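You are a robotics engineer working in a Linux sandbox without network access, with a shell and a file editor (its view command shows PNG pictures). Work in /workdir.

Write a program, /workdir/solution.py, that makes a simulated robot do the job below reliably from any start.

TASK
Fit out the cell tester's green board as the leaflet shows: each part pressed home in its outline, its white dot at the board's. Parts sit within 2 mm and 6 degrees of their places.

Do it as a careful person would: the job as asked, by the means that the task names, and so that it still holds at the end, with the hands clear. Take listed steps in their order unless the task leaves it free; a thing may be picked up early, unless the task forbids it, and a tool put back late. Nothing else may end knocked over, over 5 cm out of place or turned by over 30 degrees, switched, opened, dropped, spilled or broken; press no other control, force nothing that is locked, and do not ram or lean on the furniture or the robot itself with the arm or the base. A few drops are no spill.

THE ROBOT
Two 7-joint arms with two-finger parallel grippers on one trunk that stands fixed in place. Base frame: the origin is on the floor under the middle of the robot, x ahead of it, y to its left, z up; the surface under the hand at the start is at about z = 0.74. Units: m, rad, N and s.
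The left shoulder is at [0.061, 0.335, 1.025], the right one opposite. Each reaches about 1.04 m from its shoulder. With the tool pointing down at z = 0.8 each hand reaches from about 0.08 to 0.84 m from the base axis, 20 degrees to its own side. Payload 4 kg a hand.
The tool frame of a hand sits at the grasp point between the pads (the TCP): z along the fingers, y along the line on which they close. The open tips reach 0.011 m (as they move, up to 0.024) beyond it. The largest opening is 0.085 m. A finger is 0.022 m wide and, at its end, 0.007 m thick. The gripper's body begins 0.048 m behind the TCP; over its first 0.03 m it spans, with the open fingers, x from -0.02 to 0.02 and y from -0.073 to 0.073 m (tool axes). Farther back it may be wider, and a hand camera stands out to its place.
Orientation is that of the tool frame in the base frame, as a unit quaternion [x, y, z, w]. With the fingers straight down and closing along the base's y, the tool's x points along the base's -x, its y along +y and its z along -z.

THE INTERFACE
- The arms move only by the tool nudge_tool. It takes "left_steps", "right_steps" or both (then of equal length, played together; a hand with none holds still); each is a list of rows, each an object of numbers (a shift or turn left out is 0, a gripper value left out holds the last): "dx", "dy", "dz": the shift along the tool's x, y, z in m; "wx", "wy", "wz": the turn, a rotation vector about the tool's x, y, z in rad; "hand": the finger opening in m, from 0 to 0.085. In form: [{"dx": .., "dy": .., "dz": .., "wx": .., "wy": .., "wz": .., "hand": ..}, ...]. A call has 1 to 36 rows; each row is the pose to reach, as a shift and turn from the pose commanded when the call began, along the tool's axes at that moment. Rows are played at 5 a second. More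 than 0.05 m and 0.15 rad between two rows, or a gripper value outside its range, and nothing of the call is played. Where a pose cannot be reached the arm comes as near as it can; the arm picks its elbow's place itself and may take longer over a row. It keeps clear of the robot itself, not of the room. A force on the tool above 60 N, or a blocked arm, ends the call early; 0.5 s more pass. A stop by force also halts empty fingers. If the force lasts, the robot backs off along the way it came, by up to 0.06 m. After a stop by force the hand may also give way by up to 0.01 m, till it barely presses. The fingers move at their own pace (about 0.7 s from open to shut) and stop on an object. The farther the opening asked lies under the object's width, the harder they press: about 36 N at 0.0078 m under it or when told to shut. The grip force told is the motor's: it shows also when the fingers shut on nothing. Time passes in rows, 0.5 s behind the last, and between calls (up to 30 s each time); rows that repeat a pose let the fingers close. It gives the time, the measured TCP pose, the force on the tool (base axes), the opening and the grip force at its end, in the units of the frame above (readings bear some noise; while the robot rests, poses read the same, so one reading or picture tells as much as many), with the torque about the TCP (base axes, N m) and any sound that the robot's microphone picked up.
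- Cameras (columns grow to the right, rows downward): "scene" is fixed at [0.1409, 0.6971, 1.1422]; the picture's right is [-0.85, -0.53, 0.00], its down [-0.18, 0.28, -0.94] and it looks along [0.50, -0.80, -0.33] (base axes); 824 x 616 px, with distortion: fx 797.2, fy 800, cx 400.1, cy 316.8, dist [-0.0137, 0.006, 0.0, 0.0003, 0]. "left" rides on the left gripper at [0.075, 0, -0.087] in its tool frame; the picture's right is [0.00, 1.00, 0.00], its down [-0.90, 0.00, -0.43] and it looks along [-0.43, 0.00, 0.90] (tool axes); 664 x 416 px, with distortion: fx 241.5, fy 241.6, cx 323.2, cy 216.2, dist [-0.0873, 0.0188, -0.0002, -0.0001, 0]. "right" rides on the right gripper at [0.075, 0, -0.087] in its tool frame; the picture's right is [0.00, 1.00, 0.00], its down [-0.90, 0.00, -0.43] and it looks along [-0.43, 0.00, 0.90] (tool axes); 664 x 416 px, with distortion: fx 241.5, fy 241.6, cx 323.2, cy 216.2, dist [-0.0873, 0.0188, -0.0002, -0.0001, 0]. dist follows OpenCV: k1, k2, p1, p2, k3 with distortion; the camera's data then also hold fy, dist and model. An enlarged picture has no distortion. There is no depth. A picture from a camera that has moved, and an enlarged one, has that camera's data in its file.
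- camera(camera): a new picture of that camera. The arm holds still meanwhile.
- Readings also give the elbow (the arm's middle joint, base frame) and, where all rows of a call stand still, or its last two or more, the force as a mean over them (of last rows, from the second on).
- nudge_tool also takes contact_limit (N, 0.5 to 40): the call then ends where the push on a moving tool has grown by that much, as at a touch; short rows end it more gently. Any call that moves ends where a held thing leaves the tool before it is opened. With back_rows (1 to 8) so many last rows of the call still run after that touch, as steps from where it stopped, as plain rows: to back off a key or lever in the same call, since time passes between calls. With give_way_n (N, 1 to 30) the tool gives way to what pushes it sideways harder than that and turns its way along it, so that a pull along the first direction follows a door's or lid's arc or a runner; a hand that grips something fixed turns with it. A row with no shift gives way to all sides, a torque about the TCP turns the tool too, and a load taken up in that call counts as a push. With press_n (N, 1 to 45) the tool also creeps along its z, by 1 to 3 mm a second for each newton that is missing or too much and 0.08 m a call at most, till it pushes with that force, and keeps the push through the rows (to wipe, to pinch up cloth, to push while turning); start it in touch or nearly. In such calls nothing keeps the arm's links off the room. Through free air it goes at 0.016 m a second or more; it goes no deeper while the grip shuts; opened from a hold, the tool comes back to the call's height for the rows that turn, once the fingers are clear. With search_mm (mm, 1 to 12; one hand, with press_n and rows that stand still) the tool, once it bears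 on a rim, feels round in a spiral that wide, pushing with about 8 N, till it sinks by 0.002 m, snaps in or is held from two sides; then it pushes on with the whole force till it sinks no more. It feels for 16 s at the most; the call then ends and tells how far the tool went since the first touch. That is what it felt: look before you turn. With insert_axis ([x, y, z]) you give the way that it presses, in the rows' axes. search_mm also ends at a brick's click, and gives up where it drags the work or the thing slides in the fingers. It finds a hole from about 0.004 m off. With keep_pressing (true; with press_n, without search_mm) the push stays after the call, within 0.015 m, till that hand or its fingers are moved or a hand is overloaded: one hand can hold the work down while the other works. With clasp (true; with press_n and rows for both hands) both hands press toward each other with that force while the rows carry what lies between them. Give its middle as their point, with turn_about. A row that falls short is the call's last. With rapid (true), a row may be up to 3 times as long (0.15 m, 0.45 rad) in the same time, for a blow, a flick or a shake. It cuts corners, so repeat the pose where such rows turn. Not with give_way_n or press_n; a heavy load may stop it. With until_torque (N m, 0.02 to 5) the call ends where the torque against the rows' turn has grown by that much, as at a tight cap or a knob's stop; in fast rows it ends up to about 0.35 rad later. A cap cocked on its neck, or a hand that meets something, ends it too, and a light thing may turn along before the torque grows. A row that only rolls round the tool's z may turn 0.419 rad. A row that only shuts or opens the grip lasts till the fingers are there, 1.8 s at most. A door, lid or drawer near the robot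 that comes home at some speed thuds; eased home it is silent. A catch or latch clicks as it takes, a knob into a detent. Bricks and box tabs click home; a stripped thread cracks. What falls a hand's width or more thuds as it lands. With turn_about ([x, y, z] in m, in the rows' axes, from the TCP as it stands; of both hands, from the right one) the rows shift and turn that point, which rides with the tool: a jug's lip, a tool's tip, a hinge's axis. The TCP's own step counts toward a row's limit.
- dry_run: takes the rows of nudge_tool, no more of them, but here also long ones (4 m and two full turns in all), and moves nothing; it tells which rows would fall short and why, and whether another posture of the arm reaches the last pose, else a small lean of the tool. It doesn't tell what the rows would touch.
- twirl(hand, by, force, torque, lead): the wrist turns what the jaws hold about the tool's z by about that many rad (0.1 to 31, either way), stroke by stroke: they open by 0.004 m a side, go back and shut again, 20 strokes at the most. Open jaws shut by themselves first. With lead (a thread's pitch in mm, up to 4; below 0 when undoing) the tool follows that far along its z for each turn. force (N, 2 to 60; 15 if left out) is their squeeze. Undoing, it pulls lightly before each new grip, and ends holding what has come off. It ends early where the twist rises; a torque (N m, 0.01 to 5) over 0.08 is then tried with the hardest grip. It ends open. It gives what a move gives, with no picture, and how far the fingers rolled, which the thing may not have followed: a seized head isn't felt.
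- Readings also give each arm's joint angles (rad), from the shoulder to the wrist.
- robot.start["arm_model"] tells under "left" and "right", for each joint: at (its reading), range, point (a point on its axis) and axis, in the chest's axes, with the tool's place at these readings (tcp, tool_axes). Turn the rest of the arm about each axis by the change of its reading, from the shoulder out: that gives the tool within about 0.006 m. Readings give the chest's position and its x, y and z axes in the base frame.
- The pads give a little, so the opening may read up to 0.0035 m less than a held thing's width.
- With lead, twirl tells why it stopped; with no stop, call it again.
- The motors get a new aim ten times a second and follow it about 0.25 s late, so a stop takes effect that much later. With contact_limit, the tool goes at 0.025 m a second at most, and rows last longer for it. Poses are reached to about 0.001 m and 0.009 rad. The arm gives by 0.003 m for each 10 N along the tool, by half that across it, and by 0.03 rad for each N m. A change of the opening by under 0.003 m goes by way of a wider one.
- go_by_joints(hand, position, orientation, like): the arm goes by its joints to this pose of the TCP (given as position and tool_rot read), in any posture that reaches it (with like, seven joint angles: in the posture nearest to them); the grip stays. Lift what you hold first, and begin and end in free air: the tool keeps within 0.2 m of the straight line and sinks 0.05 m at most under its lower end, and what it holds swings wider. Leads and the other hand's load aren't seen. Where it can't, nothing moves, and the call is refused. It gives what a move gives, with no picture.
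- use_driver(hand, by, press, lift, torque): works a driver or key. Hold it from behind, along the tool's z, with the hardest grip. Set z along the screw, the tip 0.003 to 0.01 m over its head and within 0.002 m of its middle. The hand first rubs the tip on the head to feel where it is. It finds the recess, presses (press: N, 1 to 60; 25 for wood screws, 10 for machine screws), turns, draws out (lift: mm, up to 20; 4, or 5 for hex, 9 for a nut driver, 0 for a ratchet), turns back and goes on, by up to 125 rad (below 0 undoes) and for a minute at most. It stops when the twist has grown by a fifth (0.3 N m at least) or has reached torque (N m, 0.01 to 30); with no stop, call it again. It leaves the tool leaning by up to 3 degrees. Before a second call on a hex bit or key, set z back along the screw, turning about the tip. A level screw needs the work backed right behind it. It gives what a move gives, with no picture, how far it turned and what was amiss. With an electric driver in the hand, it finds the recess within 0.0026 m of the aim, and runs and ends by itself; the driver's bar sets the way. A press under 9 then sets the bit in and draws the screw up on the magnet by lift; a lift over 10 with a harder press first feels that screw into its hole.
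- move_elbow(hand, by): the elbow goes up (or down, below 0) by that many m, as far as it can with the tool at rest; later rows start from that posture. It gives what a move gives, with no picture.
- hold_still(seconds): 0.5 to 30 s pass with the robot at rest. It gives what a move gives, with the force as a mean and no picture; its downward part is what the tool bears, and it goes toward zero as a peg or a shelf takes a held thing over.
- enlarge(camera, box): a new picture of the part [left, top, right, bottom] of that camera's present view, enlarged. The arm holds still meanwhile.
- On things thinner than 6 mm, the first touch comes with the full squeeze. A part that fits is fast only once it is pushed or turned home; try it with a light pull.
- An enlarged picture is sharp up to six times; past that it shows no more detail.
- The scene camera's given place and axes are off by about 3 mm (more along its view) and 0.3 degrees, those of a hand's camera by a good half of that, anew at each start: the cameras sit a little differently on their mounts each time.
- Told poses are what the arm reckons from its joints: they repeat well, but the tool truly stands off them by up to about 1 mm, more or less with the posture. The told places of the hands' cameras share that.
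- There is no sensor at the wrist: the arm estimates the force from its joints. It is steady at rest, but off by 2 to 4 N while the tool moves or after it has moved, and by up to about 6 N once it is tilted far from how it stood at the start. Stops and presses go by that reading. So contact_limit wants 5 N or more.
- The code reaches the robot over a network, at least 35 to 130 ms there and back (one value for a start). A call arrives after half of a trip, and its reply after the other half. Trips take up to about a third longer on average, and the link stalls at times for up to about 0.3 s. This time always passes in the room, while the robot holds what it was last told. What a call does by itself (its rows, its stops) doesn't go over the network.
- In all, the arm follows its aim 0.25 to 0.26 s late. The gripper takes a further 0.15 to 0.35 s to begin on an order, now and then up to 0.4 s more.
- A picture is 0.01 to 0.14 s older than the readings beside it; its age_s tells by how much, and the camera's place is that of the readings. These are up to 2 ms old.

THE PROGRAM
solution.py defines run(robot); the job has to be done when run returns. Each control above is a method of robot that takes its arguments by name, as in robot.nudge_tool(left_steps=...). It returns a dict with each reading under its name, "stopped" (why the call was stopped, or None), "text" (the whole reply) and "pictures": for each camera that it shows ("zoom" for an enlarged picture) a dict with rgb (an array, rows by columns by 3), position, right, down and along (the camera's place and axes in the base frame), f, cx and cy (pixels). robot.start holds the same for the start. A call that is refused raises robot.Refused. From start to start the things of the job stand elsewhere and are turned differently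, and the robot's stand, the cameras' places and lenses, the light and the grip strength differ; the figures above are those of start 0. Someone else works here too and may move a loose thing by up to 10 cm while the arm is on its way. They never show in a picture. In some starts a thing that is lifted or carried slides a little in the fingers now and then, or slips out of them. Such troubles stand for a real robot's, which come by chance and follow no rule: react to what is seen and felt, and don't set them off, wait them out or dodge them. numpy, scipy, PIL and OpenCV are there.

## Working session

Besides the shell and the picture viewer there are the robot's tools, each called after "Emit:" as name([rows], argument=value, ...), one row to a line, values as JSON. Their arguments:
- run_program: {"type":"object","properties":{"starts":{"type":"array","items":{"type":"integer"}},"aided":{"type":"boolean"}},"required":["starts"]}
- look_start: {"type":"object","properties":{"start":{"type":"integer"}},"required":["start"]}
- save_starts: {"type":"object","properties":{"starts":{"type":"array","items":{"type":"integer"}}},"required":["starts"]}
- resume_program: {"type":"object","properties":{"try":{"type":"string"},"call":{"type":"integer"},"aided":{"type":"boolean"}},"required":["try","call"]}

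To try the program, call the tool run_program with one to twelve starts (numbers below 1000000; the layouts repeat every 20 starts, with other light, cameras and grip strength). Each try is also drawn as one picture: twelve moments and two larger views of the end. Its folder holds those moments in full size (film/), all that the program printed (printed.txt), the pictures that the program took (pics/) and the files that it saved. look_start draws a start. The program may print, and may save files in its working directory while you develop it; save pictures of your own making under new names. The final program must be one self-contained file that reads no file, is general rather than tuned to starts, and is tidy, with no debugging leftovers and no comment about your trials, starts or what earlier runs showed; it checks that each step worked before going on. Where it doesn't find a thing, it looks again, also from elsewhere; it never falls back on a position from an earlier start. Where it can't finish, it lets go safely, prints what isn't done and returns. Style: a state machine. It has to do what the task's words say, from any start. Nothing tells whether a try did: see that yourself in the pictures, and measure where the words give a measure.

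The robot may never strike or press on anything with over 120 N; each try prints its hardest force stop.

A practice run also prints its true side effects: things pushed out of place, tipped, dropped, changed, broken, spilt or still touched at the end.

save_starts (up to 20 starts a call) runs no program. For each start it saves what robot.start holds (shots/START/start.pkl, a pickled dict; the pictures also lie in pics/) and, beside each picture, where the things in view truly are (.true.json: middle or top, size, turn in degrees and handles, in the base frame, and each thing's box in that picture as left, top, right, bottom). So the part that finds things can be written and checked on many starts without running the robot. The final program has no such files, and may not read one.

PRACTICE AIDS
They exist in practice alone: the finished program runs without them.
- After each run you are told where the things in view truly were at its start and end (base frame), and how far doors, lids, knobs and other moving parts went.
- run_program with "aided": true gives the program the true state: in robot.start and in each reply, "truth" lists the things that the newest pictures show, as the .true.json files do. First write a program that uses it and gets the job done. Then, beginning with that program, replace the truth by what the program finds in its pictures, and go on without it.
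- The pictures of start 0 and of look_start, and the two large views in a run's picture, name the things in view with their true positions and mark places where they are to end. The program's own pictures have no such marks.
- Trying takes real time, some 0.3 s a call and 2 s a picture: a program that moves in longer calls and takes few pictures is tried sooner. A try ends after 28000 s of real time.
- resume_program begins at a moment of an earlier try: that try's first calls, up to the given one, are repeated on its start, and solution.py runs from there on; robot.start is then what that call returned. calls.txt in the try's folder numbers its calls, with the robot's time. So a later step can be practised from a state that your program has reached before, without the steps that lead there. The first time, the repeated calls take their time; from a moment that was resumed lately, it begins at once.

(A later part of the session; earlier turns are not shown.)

View /workdir/v/sc0.png

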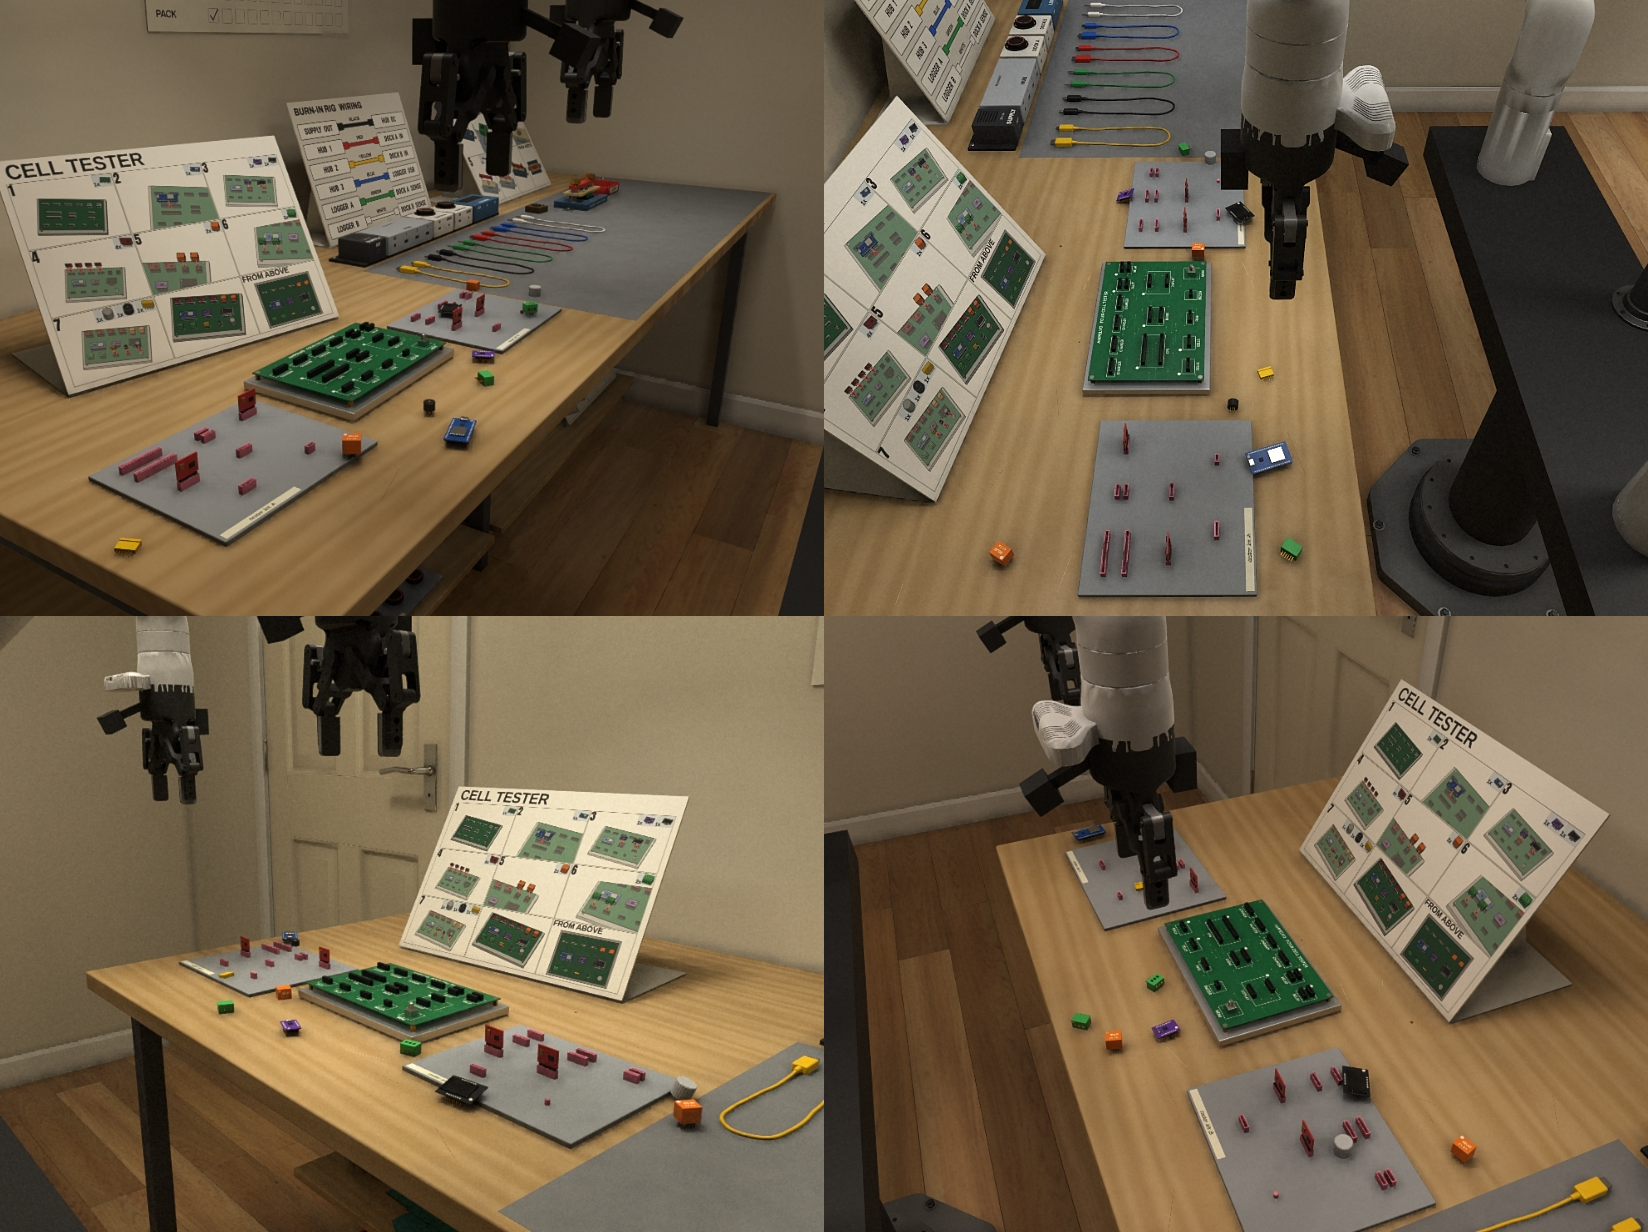

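View /workdir/v/sc1.png

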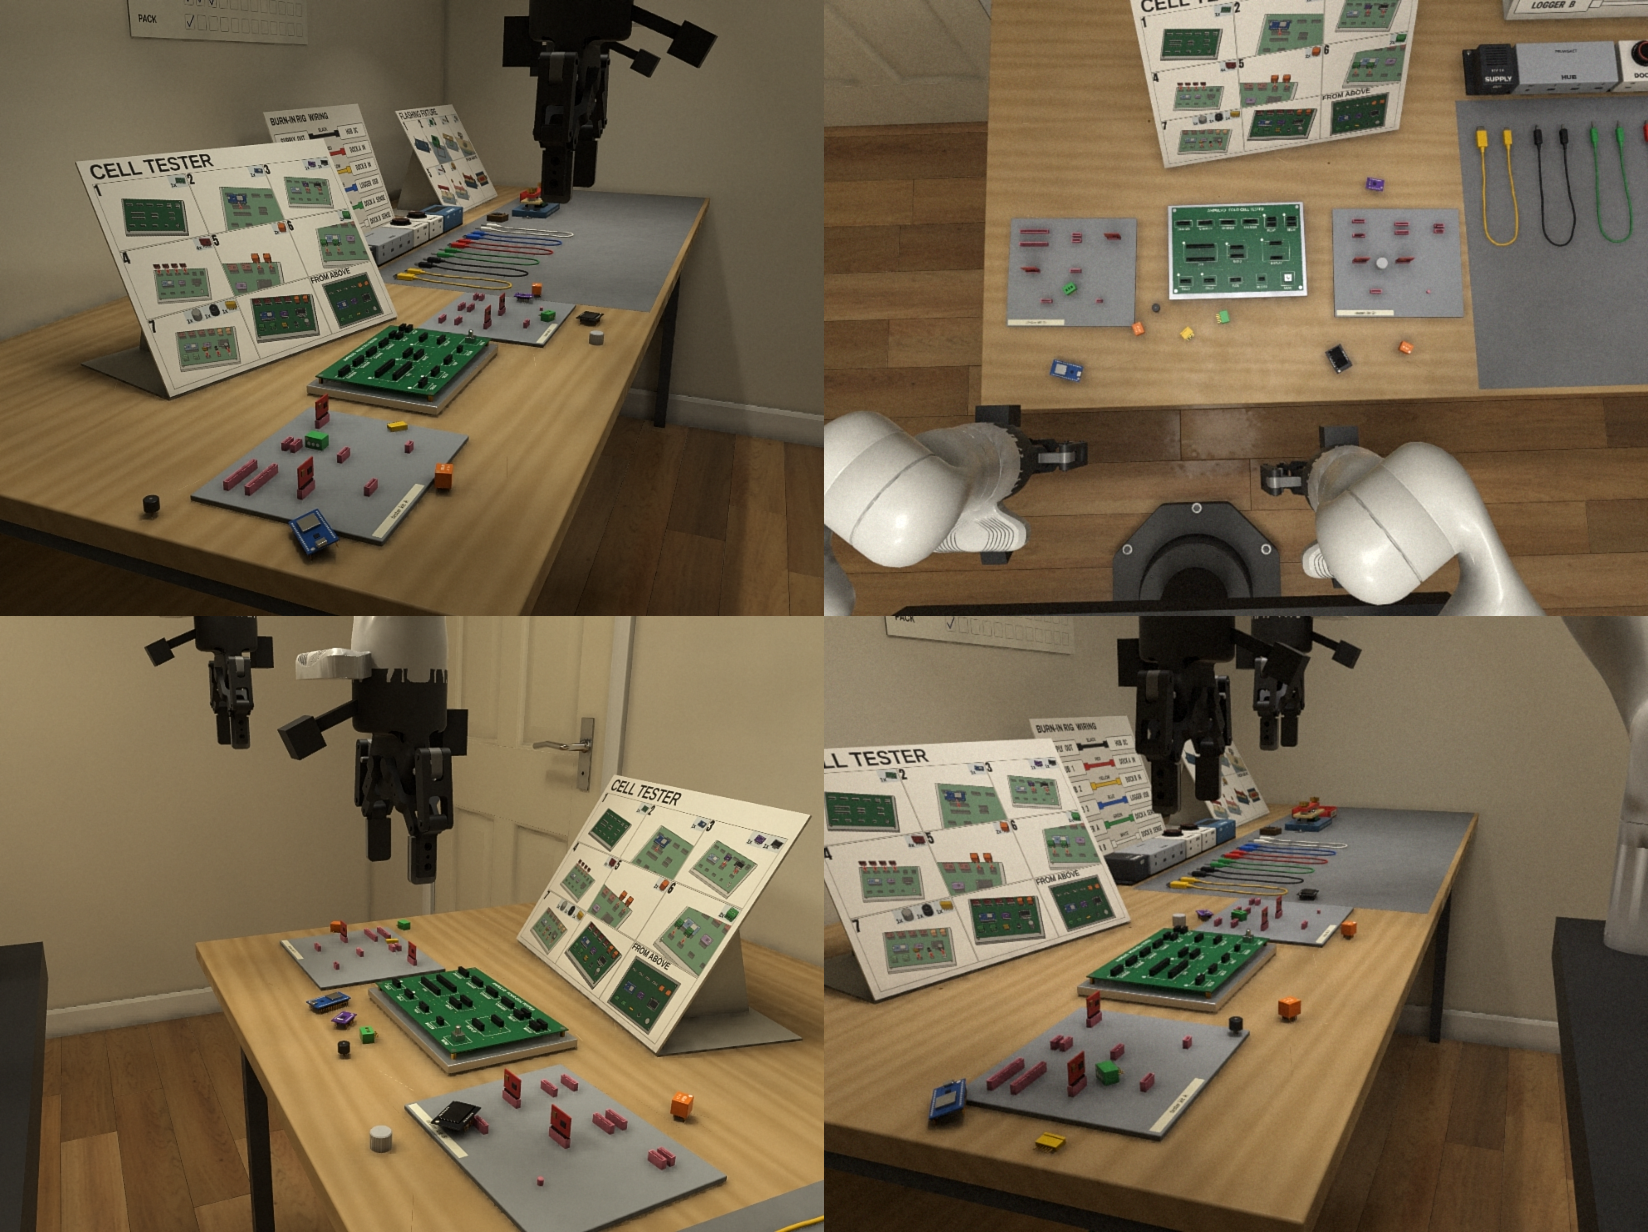

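View /workdir/v/sc4.png

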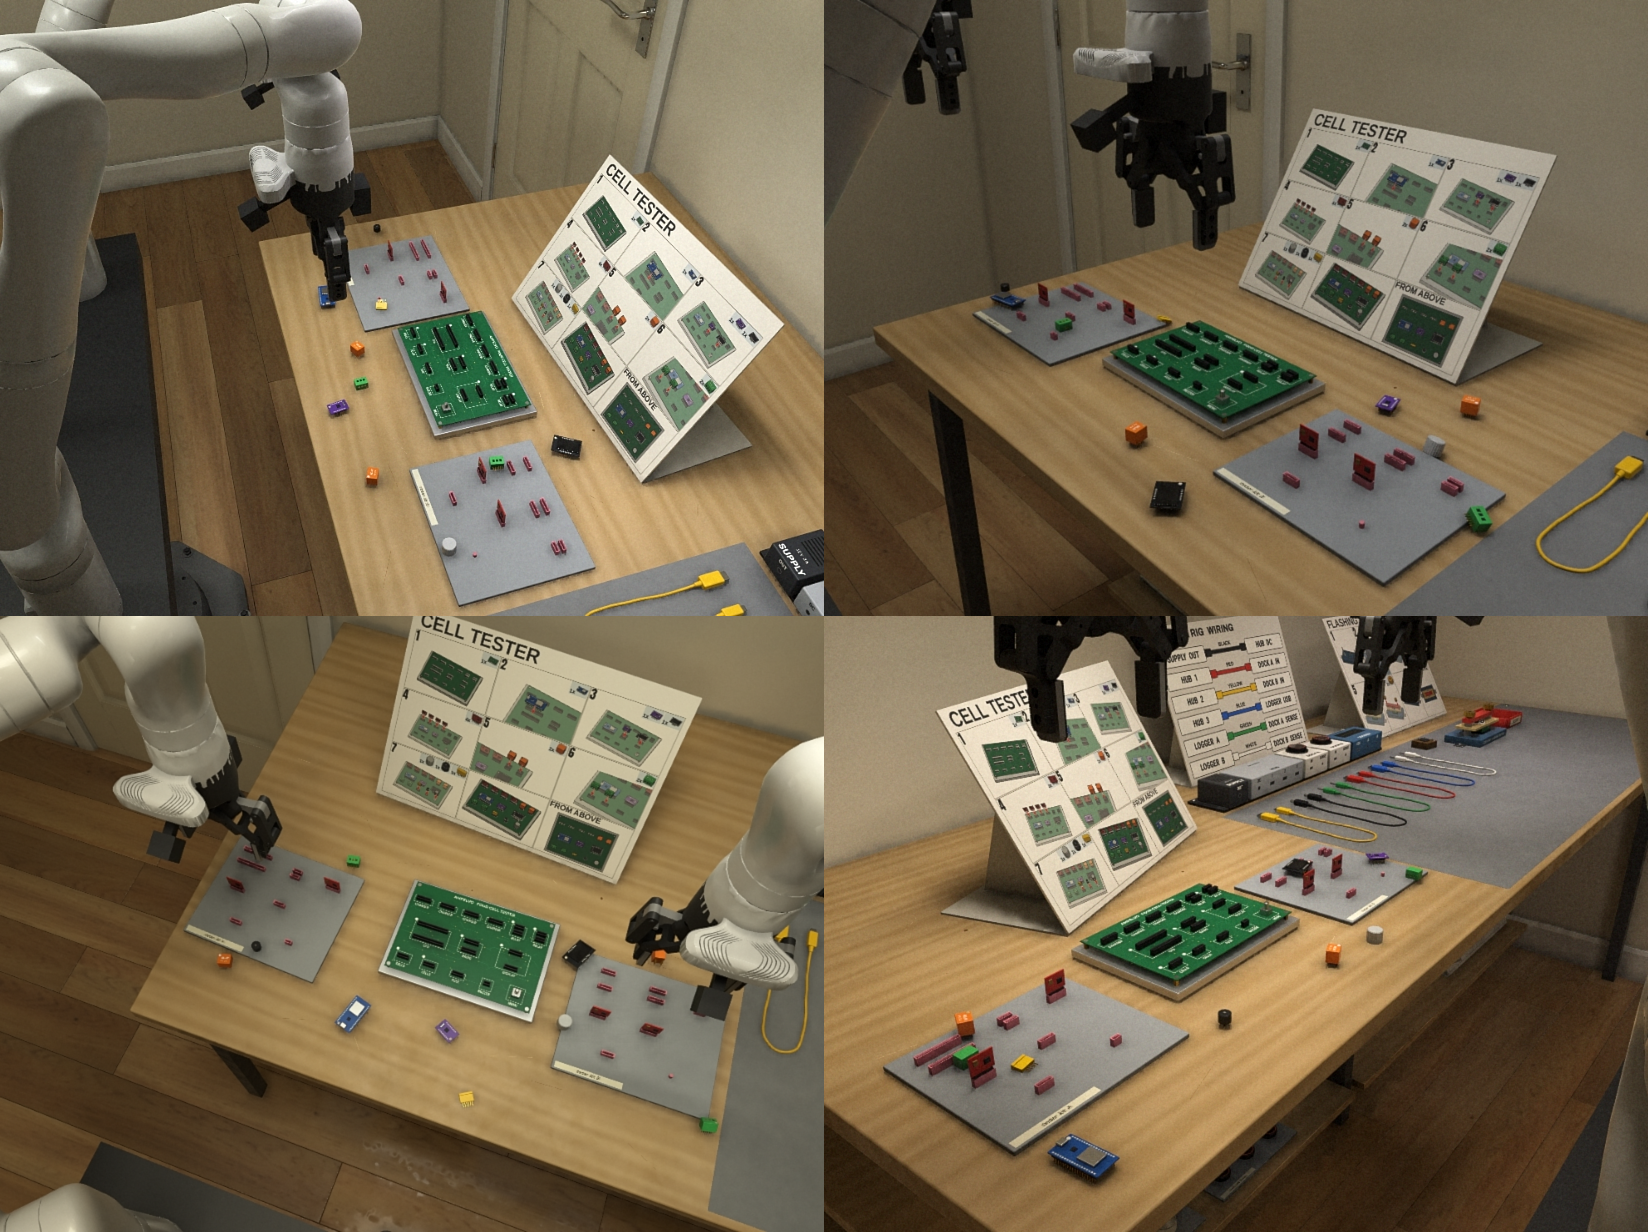

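```bash
cd /workdir; python3 - <<'E'
import json,glob
for s in range(20):
    for c in ['scene','left','right']:
        for t in json.load(open(f'shots/{s}/pics/000_{c}.true.json'))['things']:
            if 'yaw' not in t or 'centre' not in t: print(s,c,t)
E
```

```text
13 scene {'name': 'yellow lead', 'centre': [0.677, -0.532, 0.742], 'corners': [[0.605, -0.514, 0.742], [0.606, -0.549, 0.742], [0.771, -0.555, 0.744], [0.767, -0.509, 0.745]], 'top_z': 0.745, 'box': [430, 206, 517, 231]}
13 left {'name': 'yellow lead', 'centre': [0.677, -0.532, 0.742], 'corners': [[0.605, -0.514, 0.742], [0.606, -0.549, 0.742], [0.771, -0.555, 0.744], [0.767, -0.509, 0.745]], 'top_z': 0.745, 'box': [11, 229, 63, 289]}
13 right {'name': 'yellow lead', 'centre': [0.677, -0.532, 0.742], 'corners': [[0.605, -0.514, 0.742], [0.606, -0.549, 0.742], [0.771, -0.555, 0.744], [0.767, -0.509, 0.745]], 'top_z': 0.745, 'box': [198, 210, 242, 294]}
```

```bash
cd /workdir; mkdir -p dev; cat > dev/base.py <<'E'
import math, pickle, time
import numpy as np, cv2
from scipy.spatial.transform import Rotation as Rot
from PIL import Image

def Rz(a): return Rot.from_rotvec([0,0,a]).as_matrix()
def Rx(a): return Rot.from_rotvec([a,0,0]).as_matrix()
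def Ry(a): return Rot.from_rotvec([0,a,0]).as_matrix()
DOWN=np.diag([-1.,1,-1])
CAM=np.array([0.075,0,-0.087]); ALONG=np.array([-0.4307,0,0.9025])
class Bot:
    def __init__(s,robot):
        s.r=robot; s.last=robot.start; s.n=0
    def pose(s,h):
        return np.array(s.last[h+'_position']),Rot.from_quat(s.last[h+'_tool_rot']).as_matrix()
    def rows(s,h,pts,hand=None,step=0.04,turn=0.13):
        p0,R0=s.pose(h); rows=[]; pa,Ra=p0,R0
        for p,R in pts:
            p=np.array(p,float)
            w=Rot.from_matrix(Ra.T@R).as_rotvec()
            n=max(1,math.ceil(max(np.linalg.norm(p-pa)/step,np.linalg.norm(w)/turn)))
            for i in range(1,n+1):
                d=R0.T@(pa+(p-pa)*i/n-p0); v=Rot.from_matrix(R0.T@Ra@Rot.from_rotvec(w*i/n).as_matrix()).as_rotvec()
                r=dict(dx=d[0],dy=d[1],dz=d[2],wx=v[0],wy=v[1],wz=v[2])
                r={k:float(x) for k,x in r.items()}
                if hand is not None: r['hand']=hand
                rows.append(r)
            pa,Ra=p,R
        return rows
    def go(s,h,p,R,hand=None,step=0.04,turn=0.13,**kw):
        for k in range(4):
            rows=s.rows(h,[(p,R)],hand,step,turn)
            s.last=s.r.nudge_tool(**{h+'_steps':rows[:36]},**kw)
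            if len(rows)<=36 or s.last['stopped']: break
        return s.last
    def save(s,name,pic):
        s.n+=1
        pickle.dump(pic,open(f'{s.n:03d}_{name}.pkl','wb'))
    def cam(s,c,name=''):
        r=s.r.camera(camera=c); s.last=r
        s.save(name or c,r['pictures'][c]); return r['pictures'][c]
    def zoom(s,c,box,name=''):
        r=s.r.enlarge(camera=c,box=[int(x) for x in box]); s.last=r
        s.save(name or c+'z',r['pictures']['zoom']); return r['pictures']['zoom']
def proj(pic,P):
    d=np.asarray(P,float)-pic['position']
    x=d@pic['right']/(d@pic['along']); y=d@pic['down']/(d@pic['along'])
    if 'dist' in pic and pic['dist'] is not None:
        k1,k2,p1,p2,k3=pic['dist']; r2=x*x+y*y; g=1+k1*r2+k2*r2*r2+k3*r2**3
        x,y=x*g+2*p1*x*y+p2*(r2+2*x*x),y*g+p1*(r2+2*y*y)+2*p2*x*y
    return np.stack([pic['cx']+pic['f']*x,pic['cy']+pic.get('fy',pic['f'])*y],-1)
E
cat > dev/e1.py <<'E'
def run(robot):
    b=Bot(robot)
    truth=robot.start['truth']
    print(truth if not isinstance(truth,list) else truth[:2])
    t0=time.time()
    # board: left hand
    b.go('right',[0.45,-0.35,1.0],DOWN)
    print(b.last['text']); print(b.last.keys(), b.last['pictures'].keys())
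    R=Ry(math.radians(25.5))@DOWN
    R=DOWN@Ry(math.radians(25.5))
    print(R@ALONG)
    def look(h,P,R,d):
        p=np.array(P)-d*(R@ALONG)-R@CAM
        b.go(h,p,R)
        print(p,b.last[h+'_position'],b.last['stopped'])
    look('left',[0.65,0.03,0.76],R,0.22)
    pic=b.cam('left')
    z=b.zoom('left',[180,110,470,310]); print({k:(v if k!='rgb' else v.shape) for k,v in z.items()}); print(b.last['text'])
    for x in (180,275,370):
        for y in (115,210):
            z=b.zoom('left',[x,y,x+110,y+105]); print({k:(v if k!='rgb' else v.shape) for k,v in z.items()})
    # leaflet
    R=DOWN@Ry(math.radians(-30))
    print(R@ALONG)
    look('left',[0.88,0.03,0.86],R,0.33)
    pic=b.cam('left')
    z=b.zoom('left',[150,80,500,340])
    for x in (160,265,370):
        for y in (100,175,250):
            z=b.zoom('left',[x,y,x+125,y+90])
    z=b.zoom('scene',[0,90,400,500]); print({k:(v if k!='rgb' else v.shape) for k,v in z.items()})
    print(time.time()-t0,b.last['t'])
E
cat dev/base.py dev/e1.py > solution.py
```

```text
(no output)
```

Emit:
run_program(starts=[1], aided=true)

```text
start 1: the program crashed; ended at 4 s after 10 calls; force stops 0; side effects: none; picture: runs/003_start1/film.png
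truly, at the start (base frame, m): processor module middle [0.496, 0.248, 0.749], turned -161.0 degrees; relay middle [0.791, 0.368, 0.751], turned -31.0 degrees; charger card middle [0.668, 0.228, 0.763], turned -90.0 degrees; charger card middle [0.61, 0.366, 0.763], turned -90.0 degrees; terminal plug middle [0.477, 0.363, 0.746], turned -34.0 degrees; fuse middle [0.493, 0.117, 0.743], turned 20.0 degrees; buzzer middle [0.538, 0.171, 0.747], turned 175.0 degrees; display module middle [0.523, -0.201, 0.752], turned 123.0 degrees; radio module middle [0.711, -0.249, 0.75], turned 168.0 degrees; relay middle [0.588, -0.113, 0.751], turned -2.0 degrees; charger card middle [0.61, -0.174, 0.763], turned -90.0 degrees; charger card middle [0.61, -0.248, 0.763], turned -90.0 degrees; terminal plug middle [0.617, -0.385, 0.746], turned 114.0 degrees; knurled knob middle [0.572, -0.349, 0.754], turned 33.0 degrees; second module board middle [0.61, -0.24, 0.747], turned -90.0 degrees; first module board middle [0.61, 0.3, 0.747], turned -90.0 degrees
truly, at the end (base frame, m): processor module middle [0.496, 0.248, 0.749], turned -161.0 degrees; relay middle [0.791, 0.368, 0.751], turned -31.0 degrees; charger card middle [0.668, 0.228, 0.763], turned -90.0 degrees; charger card middle [0.61, 0.366, 0.763], turned -90.0 degrees; terminal plug middle [0.477, 0.363, 0.746], turned -34.0 degrees; fuse middle [0.493, 0.117, 0.743], turned 20.0 degrees; buzzer middle [0.538, 0.171, 0.747], turned 175.0 degrees; display module middle [0.523, -0.201, 0.752], turned 123.0 degrees; radio module middle [0.711, -0.249, 0.75], turned 168.0 degrees; relay middle [0.588, -0.113, 0.751], turned -2.0 degrees; charger card middle [0.61, -0.174, 0.763], turned -90.0 degrees; charger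 card middle [0.61, -0.248, 0.763], turned -90.0 degrees; terminal plug middle [0.617, -0.385, 0.746], turned 114.0 degrees; knurled knob middle [0.572, -0.349, 0.754], turned 33.0 degrees; green main board middle [0.65, 0.03, 0.759], turned -90.0 degrees; first module board middle [0.61, 0.3, 0.747], turned -90.0 degrees
_s': 0.032, 'rgb': (415, 664, 3)}
1.98 times; it has an f, cx and cy of its own
{'position': array([0.5841, 0.0826, 1.028 ]), 'right': array([3.5e-03, 1.0e+00, 6.0e-04]), 'down': array([ 0.9919, -0.0036,  0.1274]), 'along': array([ 1.274e-01,  1.000e-04, -9.919e-01]), 'f': 914.3, 'cx': 678.2, 'cy': 400.1, 'age_s': 0.035, 'rgb': (415, 664, 3)}
{'position': array([0.5841, 0.0826, 1.0281]), 'right': array([3.5e-03, 1.0e+00, 6.0e-04]), 'down': array([ 0.9919, -0.0036,  0.1274]), 'along': array([ 1.275e-01,  1.000e-04, -9.919e-01]), 'f': 913.5, 'cx': 677.9, 'cy': 24.2, 'age_s': 0.038, 'rgb': (415, 664, 3)}
{'position': array([0.5841, 0.0826, 1.0281]), 'right': array([3.5e-03, 1.0e+00, 5.0e-04]), 'down': array([ 0.9919, -0.0035,  0.1275]), 'along': array([ 1.275e-01,  1.000e-04, -9.919e-01]), 'f': 935.7, 'cx': 304.8, 'cy': 400.1, 'age_s': 0.051, 'rgb': (415, 664, 3)}
{'position': array([0.5841, 0.0826, 1.0281]), 'right': array([3.4e-03, 1.0e+00, 5.0e-04]), 'down': array([ 0.9919, -0.0035,  0.1275]), 'along': array([ 0.1275,  0.    , -0.9919]), 'f': 936.5, 'cx': 304.7, 'cy': 24.0, 'age_s': 0.044, 'rgb': (415, 664, 3)}
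{'position': array([0.5841, 0.0826, 1.0281]), 'right': array([3.4e-03, 1.0e+00, 5.0e-04]), 'down': array([ 0.9919, -0.0035,  0.1275]), 'along': array([ 0.1276,  0.    , -0.9919]), 'f': 908.1, 'cx': -66.5, 'cy': 399.9, 'age_s': 0.048, 'rgb': (415, 664, 3)}
{'position': array([0.5841, 0.0826, 1.0282]), 'right': array([3.4e-03, 1.0e+00, 4.0e-04]), 'down': array([ 0.9919, -0.0035,  0.1276]), 'along': array([ 0.1276,  0.    , -0.9919]), 'f': 908.9, 'cx': -66.8, 'cy': 24.0, 'age_s': 0.041, 'rgb': (415, 664, 3)}
[ 0.82424714  0.         -0.56623793]
Traceback (most recent call last):
  File "solution.py", line 76, in run
    look('left',[0.88,0.03,0.86],R,0.33)
    ~~~~^^^^^^^^^^^^^^^^^^^^^^^^^^^^^^^^
  File "solution.py", line 65, in look
    b.go(h,p,R)
    ~~~~^^^^^^^
  File "solution.py", line 32, in go
    rows=s.rows(h,[(p,R)],hand,step,turn)
  File "solution.py", line 17, in rows
    p0,R0=s.pose(h); rows=[]; pa,Ra=p0,R0
          ~~~~~~^^^
  File "solution.py", line 15, in pose
    return np.array(s.last[h+'_position']),Rot.from_quat(s.last[h+'_tool_rot']).as_matrix()
                    ~~~~~~^^^^^^^^^^^^^^^
KeyError: 'left_position'
```

```bash
cd /workdir; ls -R runs/003_start1; cat runs/003_start1/calls.txt | cut -c1-300; head -c 4000 runs/003_start1/printed.txt
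```

```text
runs/003_start1:
001_left.pkl
002_leftz.pkl
003_leftz.pkl
004_leftz.pkl
005_leftz.pkl
006_leftz.pkl
007_leftz.pkl
008_leftz.pkl
calls.txt
film
film.png
pics
printed.txt
solution.py

runs/003_start1/film:
00_0s.png
01_0s.png
02_0s.png
03_0s.png
04_0s.png
05_0s.png
06_4s.png
07_4s.png
08_4s.png
09_4s.png
10_4s.png
11_4s.png

runs/003_start1/pics:
000_left.json
000_left.png
000_right.json
000_right.png
000_scene.json
000_scene.png
003_left.json
003_left.png
004_zoom.json
004_zoom.png
005_zoom.json
005_zoom.png
006_zoom.json
006_zoom.png
007_zoom.json
007_zoom.png
008_zoom.json
008_zoom.png
009_zoom.json
009_zoom.png
010_zoom.json
010_zoom.png
1 1.4 s nudge_tool
2 3.8 s nudge_tool
3 3.9 s camera
4 3.9 s enlarge
5 4.0 s enlarge
6 4.1 s enlarge
7 4.2 s enlarge
8 4.2 s enlarge
9 4.3 s enlarge
10 4.3 s enlarge
[{'name': 'processor module', 'centre': [0.496, 0.248, 0.749], 'size': [0.052, 0.027, 0.013], 'yaw': -161.0, 'tilt': 15, 'foot_top_z': [0.74, 0.759]}, {'name': 'relay', 'centre': [0.791, 0.368, 0.751], 'size': [0.019, 0.016, 0.022], 'yaw': -31.0, 'tilt': 0, 'foot_top_z': [0.74, 0.761]}]
t: 1.4
left_position: [0.4988, 0.2161, 1.0571]
left_tool_rot: [-0.001, 1.0, -0.001, 0.001]
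left_wrist_force: [0.1, 0.1, 0.9]
left_ft_torque: [0.15, 0.03, -0.14]
left_gripper_width: 0.0851
left_gripper_force: 0.0
left_joint angles: [-0.045, 0.384, -0.447, 1.384, 0.164, 1.408, 2.742]
left_elbow: [0.215, 0.3432, 1.4159]
right_position: [0.4498, -0.3503, 0.9997]
right_tool_rot: [-0.001, 1.0, 0.002, 0.001]
right_wrist_force: [-0.4, 0.7, 0.0]
right_ft_torque: [-0.09, 0.05, 0.2]
right_gripper_width: 0.0851
right_gripper_force: 0.1
right_joint angles: [-0.756, 0.391, -0.963, 1.71, 0.337, 1.216, 2.852]
right_elbow: [0.1679, -0.4429, 1.4161]
right joints allow a turn about the tool's z of: [6.283, -1.047]
chest position: [-0.0003, 0.0, 1.0247]
chest axes: [[1.0, 0.0, 0.0], [0.0, 1.0, 0.0], [0.0, 0.0, 1.0]]
dict_keys(['stopped', 'text', 't', 'left_position', 'left_tool_rot', 'left_wrist_force', 'left_ft_torque', 'left_gripper_width', 'left_gripper_force', 'left_joint angles', 'left_elbow', 'right_position', 'right_tool_rot', 'right_wrist_force', 'right_ft_torque', 'right_gripper_width', 'right_gripper_force', 'right_joint angles', 'right_elbow', "right joints allow a turn about the tool's z of", 'chest position', 'chest axes', 'truth', 'pictures']) dict_keys([])
[ 2.07217100e-04  0.00000000e+00 -1.00000435e+00]
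[0.68019384 0.03       0.8691877 ] [0.627, 0.0825, 0.9215] None
{'position': array([0.5841, 0.0825, 1.0281]), 'right': array([3.6e-03, 1.0e+00, 7.0e-04]), 'down': array([ 0.9919, -0.0037,  0.1274]), 'along': array([ 1.275e-01,  2.000e-04, -9.919e-01]), 'f': 478.4, 'cx': 327.9, 'cy': 220.6, 'age_s': 0.032, 'rgb': (415, 664, 3)}
1.98 times; it has an f, cx and cy of its own
{'position': array([0.5841, 0.0826, 1.028 ]), 'right': array([3.5e-03, 1.0e+00, 6.0e-04]), 'down': array([ 0.9919, -0.0036,  0.1274]), 'along': array([ 1.274e-01,  1.000e-04, -9.919e-01]), 'f': 914.3, 'cx': 678.2, 'cy': 400.1, 'age_s': 0.035, 'rgb': (415, 664, 3)}
{'position': array([0.5841, 0.0826, 1.0281]), 'right': array([3.5e-03, 1.0e+00, 6.0e-04]), 'down': array([ 0.9919, -0.0036,  0.1274]), 'along': array([ 1.275e-01,  1.000e-04, -9.919e-01]), 'f': 913.5, 'cx': 677.9, 'cy': 24.2, 'age_s': 0.038, 'rgb': (415, 664, 3)}
{'position': array([0.5841, 0.0826, 1.0281]), 'right': array([3.5e-03, 1.0e+00, 5.0e-04]), 'down': array([ 0.9919, -0.0035,  0.1275]), 'along': array([ 1.275e-01,  1.000e-04, -9.919e-01]), 'f': 935.7, 'cx': 304.8, 'cy': 400.1, 'age_s': 0.051, 'rgb': (415, 664, 3)}
{'position': array([0.5841, 0.0826, 1.0281]), 'right': array([3.4e-03, 1.0e+00, 5.0e-04]), 'down': array([ 0.9919, -0.0035,  0.1275]), 'along': array([ 0.1275,  0.    , -0.9919]), 'f': 936.5, 'cx': 304.7, 'cy': 24.0, 'age_s': 0.044, 'rgb': (415, 664, 3)}
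{'position': array([0.5841, 0.0826, 1.0281]), 'right': array([3.4e-03, 1.0e+00, 5.0e-04]), 'down': array([ 0.9919, -0.0035,  0.1275]), 'along': array([ 0.1276,  0.    , -0.9919]), 'f': 908.1, 'cx': -66.5, 'cy': 399.9, 'age_s': 0.048, 'rgb': (415, 664, 3)}
{'position': array([0.5841, 0.0826, 1.0282]), 'right': array([3.4e-03, 1.0e+00, 4.0e-04]), 'down': array([ 0.9919, -0.0035,  0.1276]), 'along': array([ 0.1276,  0.    , -0.9919]), 'f': 908.9, 'cx': -66.8, 'cy': 24.0, 'age_s': 0.041, 'rgb': (415, 664, 3)}
[ 0.82424714  0.         -0.56623793]
Traceback (most recent call last):
  File "solution.py", line 76, in run
    look('left',[0.88,0.03,0.86],R,0.33)
    ~~~~^^^^^^^^^^^^^^^^^^^^^^^^^^^^^^^^
  File "solution.py", line 65, in look
    b.
```

View /workdir/runs/003_start1/pics/004_zoom.png

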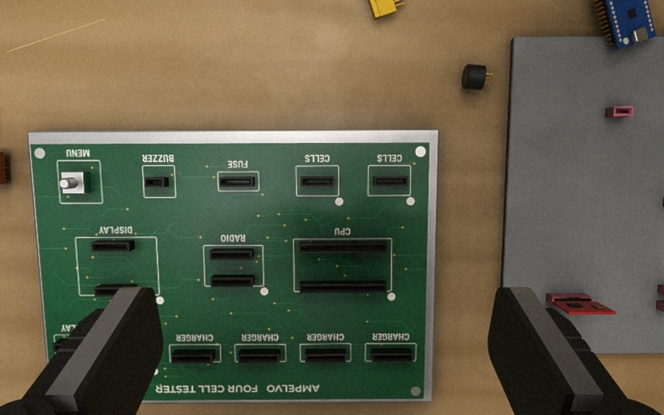

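View /workdir/runs/003_start1/film.png

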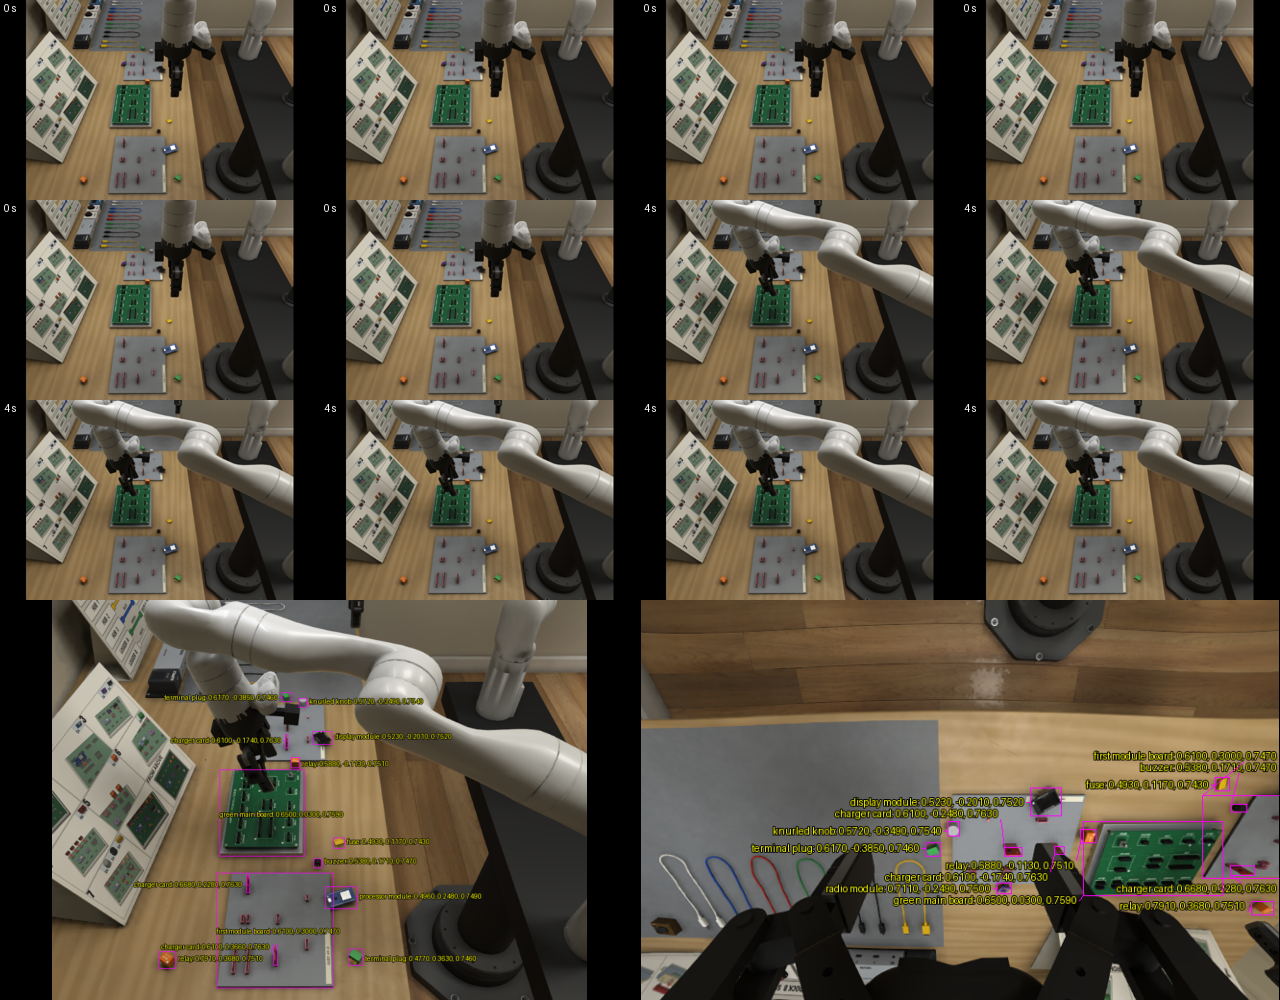

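```bash
cd /workdir; python3 - <<'E'
s=open('dev/base.py').read()
s=s.replace("s.last=r\n        s.save(name or c,","s.last={**s.last,**r}\n        s.save(name or c,").replace("s.last=r\n        s.save(name or c+'z'","s.last={**s.last,**r}\n        s.save(name or c+'z'")
s=s.replace("""        s.n+=1
        pickle.dump(pic,open(f'{s.n:03d}_{name}.pkl','wb'))""","""        s.n+=1
        print('PIC',s.n,name)""")
s=s.replace("""            if len(rows)<=36 or""","""            ex=[l for l in s.last['text'].split('\\n') if not l.startswith(('left_','right_','chest','t:','left joints','right joints'))]
            if ex: print('  NOTE',ex)
            if len(rows)<=36 or""")
open('dev/base.py','w').write(s)
E
cat > dev/e1.py <<'E'
def run(robot):
    b=Bot(robot)
    truth=robot.start['truth']
    t0=time.time()
    b.go('right',[0.45,-0.35,1.0],DOWN)
    def look(h,P,R,d):
        p=np.array(P)-d*(R@ALONG)-R@CAM
        b.go(h,p,R)
        print(p,b.last[h+'_position'],b.last['stopped'])
    R=DOWN@Ry(math.radians(-30))
    look('left',[0.88,0.03,0.86],R,0.33)
    pic=b.cam('left')
    z=b.zoom('left',[150,80,500,340])
    for x in (160,265,370):
        for y in (100,170,240):
            z=b.zoom('left',[x,y,x+125,y+78])
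    look('left',[0.65,0.03,0.76],DOWN,0.17)
    pic=b.cam('left')
    for x in (130,260,390):
        for y in (60,150,240):
            z=b.zoom('left',[x,y,x+150,y+94])
    print(time.time()-t0,b.last['t'])
    b.go('left',[0.5,0.2,0.9],DOWN)
    for t in truth:
        if 'board' in t['name']: continue
        h='left' if t['centre'][1]>0 else 'right'
        P=np.array(t['centre'])
        b.go(h,P+[0,0,0.06],DOWN)
        pic=b.cam(h)
        u,v=proj(pic,P)
        print(t)
        z=b.zoom(h,[u-80,v-50,u+80,v+50])
    print(time.time()-t0,b.last['t'])
E
cat dev/base.py dev/e1.py > solution.py
```

```text
(no output)
```

Emit:
run_program(starts=[1], aided=true)

```text
start 1: the program ran to its end; ended at 34 s after 67 calls; force stops 0; side effects: none; picture: runs/004_start1/film.png
truly, at the start (base frame, m): processor module middle [0.496, 0.248, 0.749], turned -161.0 degrees; relay middle [0.791, 0.368, 0.751], turned -31.0 degrees; charger card middle [0.668, 0.228, 0.763], turned -90.0 degrees; charger card middle [0.61, 0.366, 0.763], turned -90.0 degrees; terminal plug middle [0.477, 0.363, 0.746], turned -34.0 degrees; fuse middle [0.493, 0.117, 0.743], turned 20.0 degrees; buzzer middle [0.538, 0.171, 0.747], turned 175.0 degrees; display module middle [0.523, -0.201, 0.752], turned 123.0 degrees; radio module middle [0.711, -0.249, 0.75], turned 168.0 degrees; relay middle [0.588, -0.113, 0.751], turned -2.0 degrees; charger card middle [0.61, -0.174, 0.763], turned -90.0 degrees; charger card middle [0.61, -0.248, 0.763], turned -90.0 degrees; terminal plug middle [0.617, -0.385, 0.746], turned 114.0 degrees; knurled knob middle [0.572, -0.349, 0.754], turned 33.0 degrees; second module board middle [0.61, -0.24, 0.747],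 turned -90.0 degrees; first module board middle [0.61, 0.3, 0.747], turned -90.0 degrees
truly, at the end (base frame, m): processor module middle [0.496, 0.248, 0.749], turned -161.0 degrees; relay middle [0.791, 0.368, 0.751], turned -31.0 degrees; charger card middle [0.668, 0.228, 0.763], turned -90.0 degrees; charger card middle [0.61, 0.366, 0.763], turned -90.0 degrees; terminal plug middle [0.477, 0.363, 0.746], turned -34.0 degrees; fuse middle [0.493, 0.117, 0.743], turned 20.0 degrees; buzzer middle [0.483, 0.18, 0.747], turned 108.0 degrees; display module middle [0.523, -0.201, 0.752], turned 123.0 degrees; radio module middle [0.711, -0.249, 0.75], turned 168.0 degrees; relay middle [0.588, -0.113, 0.751], turned -2.0 degrees; charger card middle [0.61, -0.174, 0.763], turned -90.0 degrees; charger card middle [0.61, -0.248, 0.763], turned -90.0 degrees; terminal plug middle [0.617, -0.385, 0.746], turned 114.0 degrees; knurled knob middle [0.572, -0.349, 0.754], turned 33.0 degrees; second module board middle [0.61, -0.24, 0.747], turned -90.0 degrees; first module board middle [0.61, 0.3, 0.747], turned -90.0 degrees
 module', 'centre': [0.496, 0.248, 0.749], 'size': [0.052, 0.027, 0.013], 'yaw': -161.0, 'tilt': 15, 'foot_top_z': [0.74, 0.759]}
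PIC 23 leftz
  NOTE ['left hand out of reach, approached as far as the arm can: row 8 (row 8: joint 7 at its end (1 is at the shoulder); short by 0.009 m and 0.0 rad)']
PIC 24 left
{'name': 'relay', 'centre': [0.791, 0.368, 0.751], 'size': [0.019, 0.016, 0.022], 'yaw': -31.0, 'tilt': 0, 'foot_top_z': [0.74, 0.761]}
PIC 25 leftz
PIC 26 left
{'name': 'charger card', 'centre': [0.668, 0.228, 0.763], 'size': [0.026, 0.004, 0.028], 'yaw': -90.0, 'tilt': 0, 'foot_top_z': [0.749, 0.777]}
PIC 27 leftz
PIC 28 left
{'name': 'charger card', 'centre': [0.61, 0.366, 0.763], 'size': [0.026, 0.004, 0.028], 'yaw': -90.0, 'tilt': 0, 'foot_top_z': [0.749, 0.777]}
PIC 29 leftz
PIC 30 left
{'name': 'terminal plug', 'centre': [0.477, 0.363, 0.746], 'size': [0.02, 0.013, 0.02], 'yaw': -34.0, 'tilt': 90, 'foot_top_z': [0.74, 0.753]}
PIC 31 leftz
PIC 32 left
{'name': 'fuse', 'centre': [0.493, 0.117, 0.743], 'size': [0.019, 0.006, 0.019], 'yaw': 20.0, 'tilt': 86, 'foot_top_z': [0.739, 0.746]}
PIC 33 leftz
PIC 34 left
{'name': 'buzzer', 'centre': [0.538, 0.171, 0.747], 'size': [0.014, 0.014, 0.016], 'yaw': 175.0, 'tilt': 90, 'foot_top_z': [0.74, 0.754]}
PIC 35 leftz
PIC 36 right
{'name': 'display module', 'centre': [0.523, -0.201, 0.752], 'size': [0.042, 0.03, 0.012], 'yaw': 123.0, 'tilt': 0, 'foot_top_z': [0.746, 0.758]}
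PIC 37 rightz
PIC 38 right
{'name': 'radio module', 'centre': [0.711, -0.249, 0.75], 'size': [0.03, 0.02, 0.012], 'yaw': 168.0, 'tilt': 26, 'foot_top_z': [0.737, 0.763]}
PIC 39 rightz
PIC 40 right
{'name': 'relay', 'centre': [0.588, -0.113, 0.751], 'size': [0.019, 0.016, 0.022], 'yaw': -2.0, 'tilt': 0, 'foot_top_z': [0.74, 0.761]}
PIC 41 rightz
PIC 42 right
{'name': 'charger card', 'centre': [0.61, -0.174, 0.763], 'size': [0.026, 0.004, 0.028], 'yaw': -90.0, 'tilt': 0, 'foot_top_z': [0.749, 0.777]}
PIC 43 rightz
PIC 44 right
{'name': 'charger card', 'centre': [0.61, -0.248, 0.763], 'size': [0.026, 0.004, 0.028], 'yaw': -90.0, 'tilt': 0, 'foot_top_z': [0.749, 0.777]}
PIC 45 rightz
PIC 46 right
{'name': 'terminal plug', 'centre': [0.617, -0.385, 0.746], 'size': [0.02, 0.013, 0.02], 'yaw': 114.0, 'tilt': 90, 'foot_top_z': [0.74, 0.753]}
PIC 47 rightz
PIC 48 right
{'name': 'knurled knob', 'centre': [0.572, -0.349, 0.754], 'size': [0.02, 0.02, 0.016], 'yaw': 33.0, 'tilt': 0, 'foot_top_z': [0.746, 0.762]}
PIC 49 rightz
61.61143755912781 34.3
```

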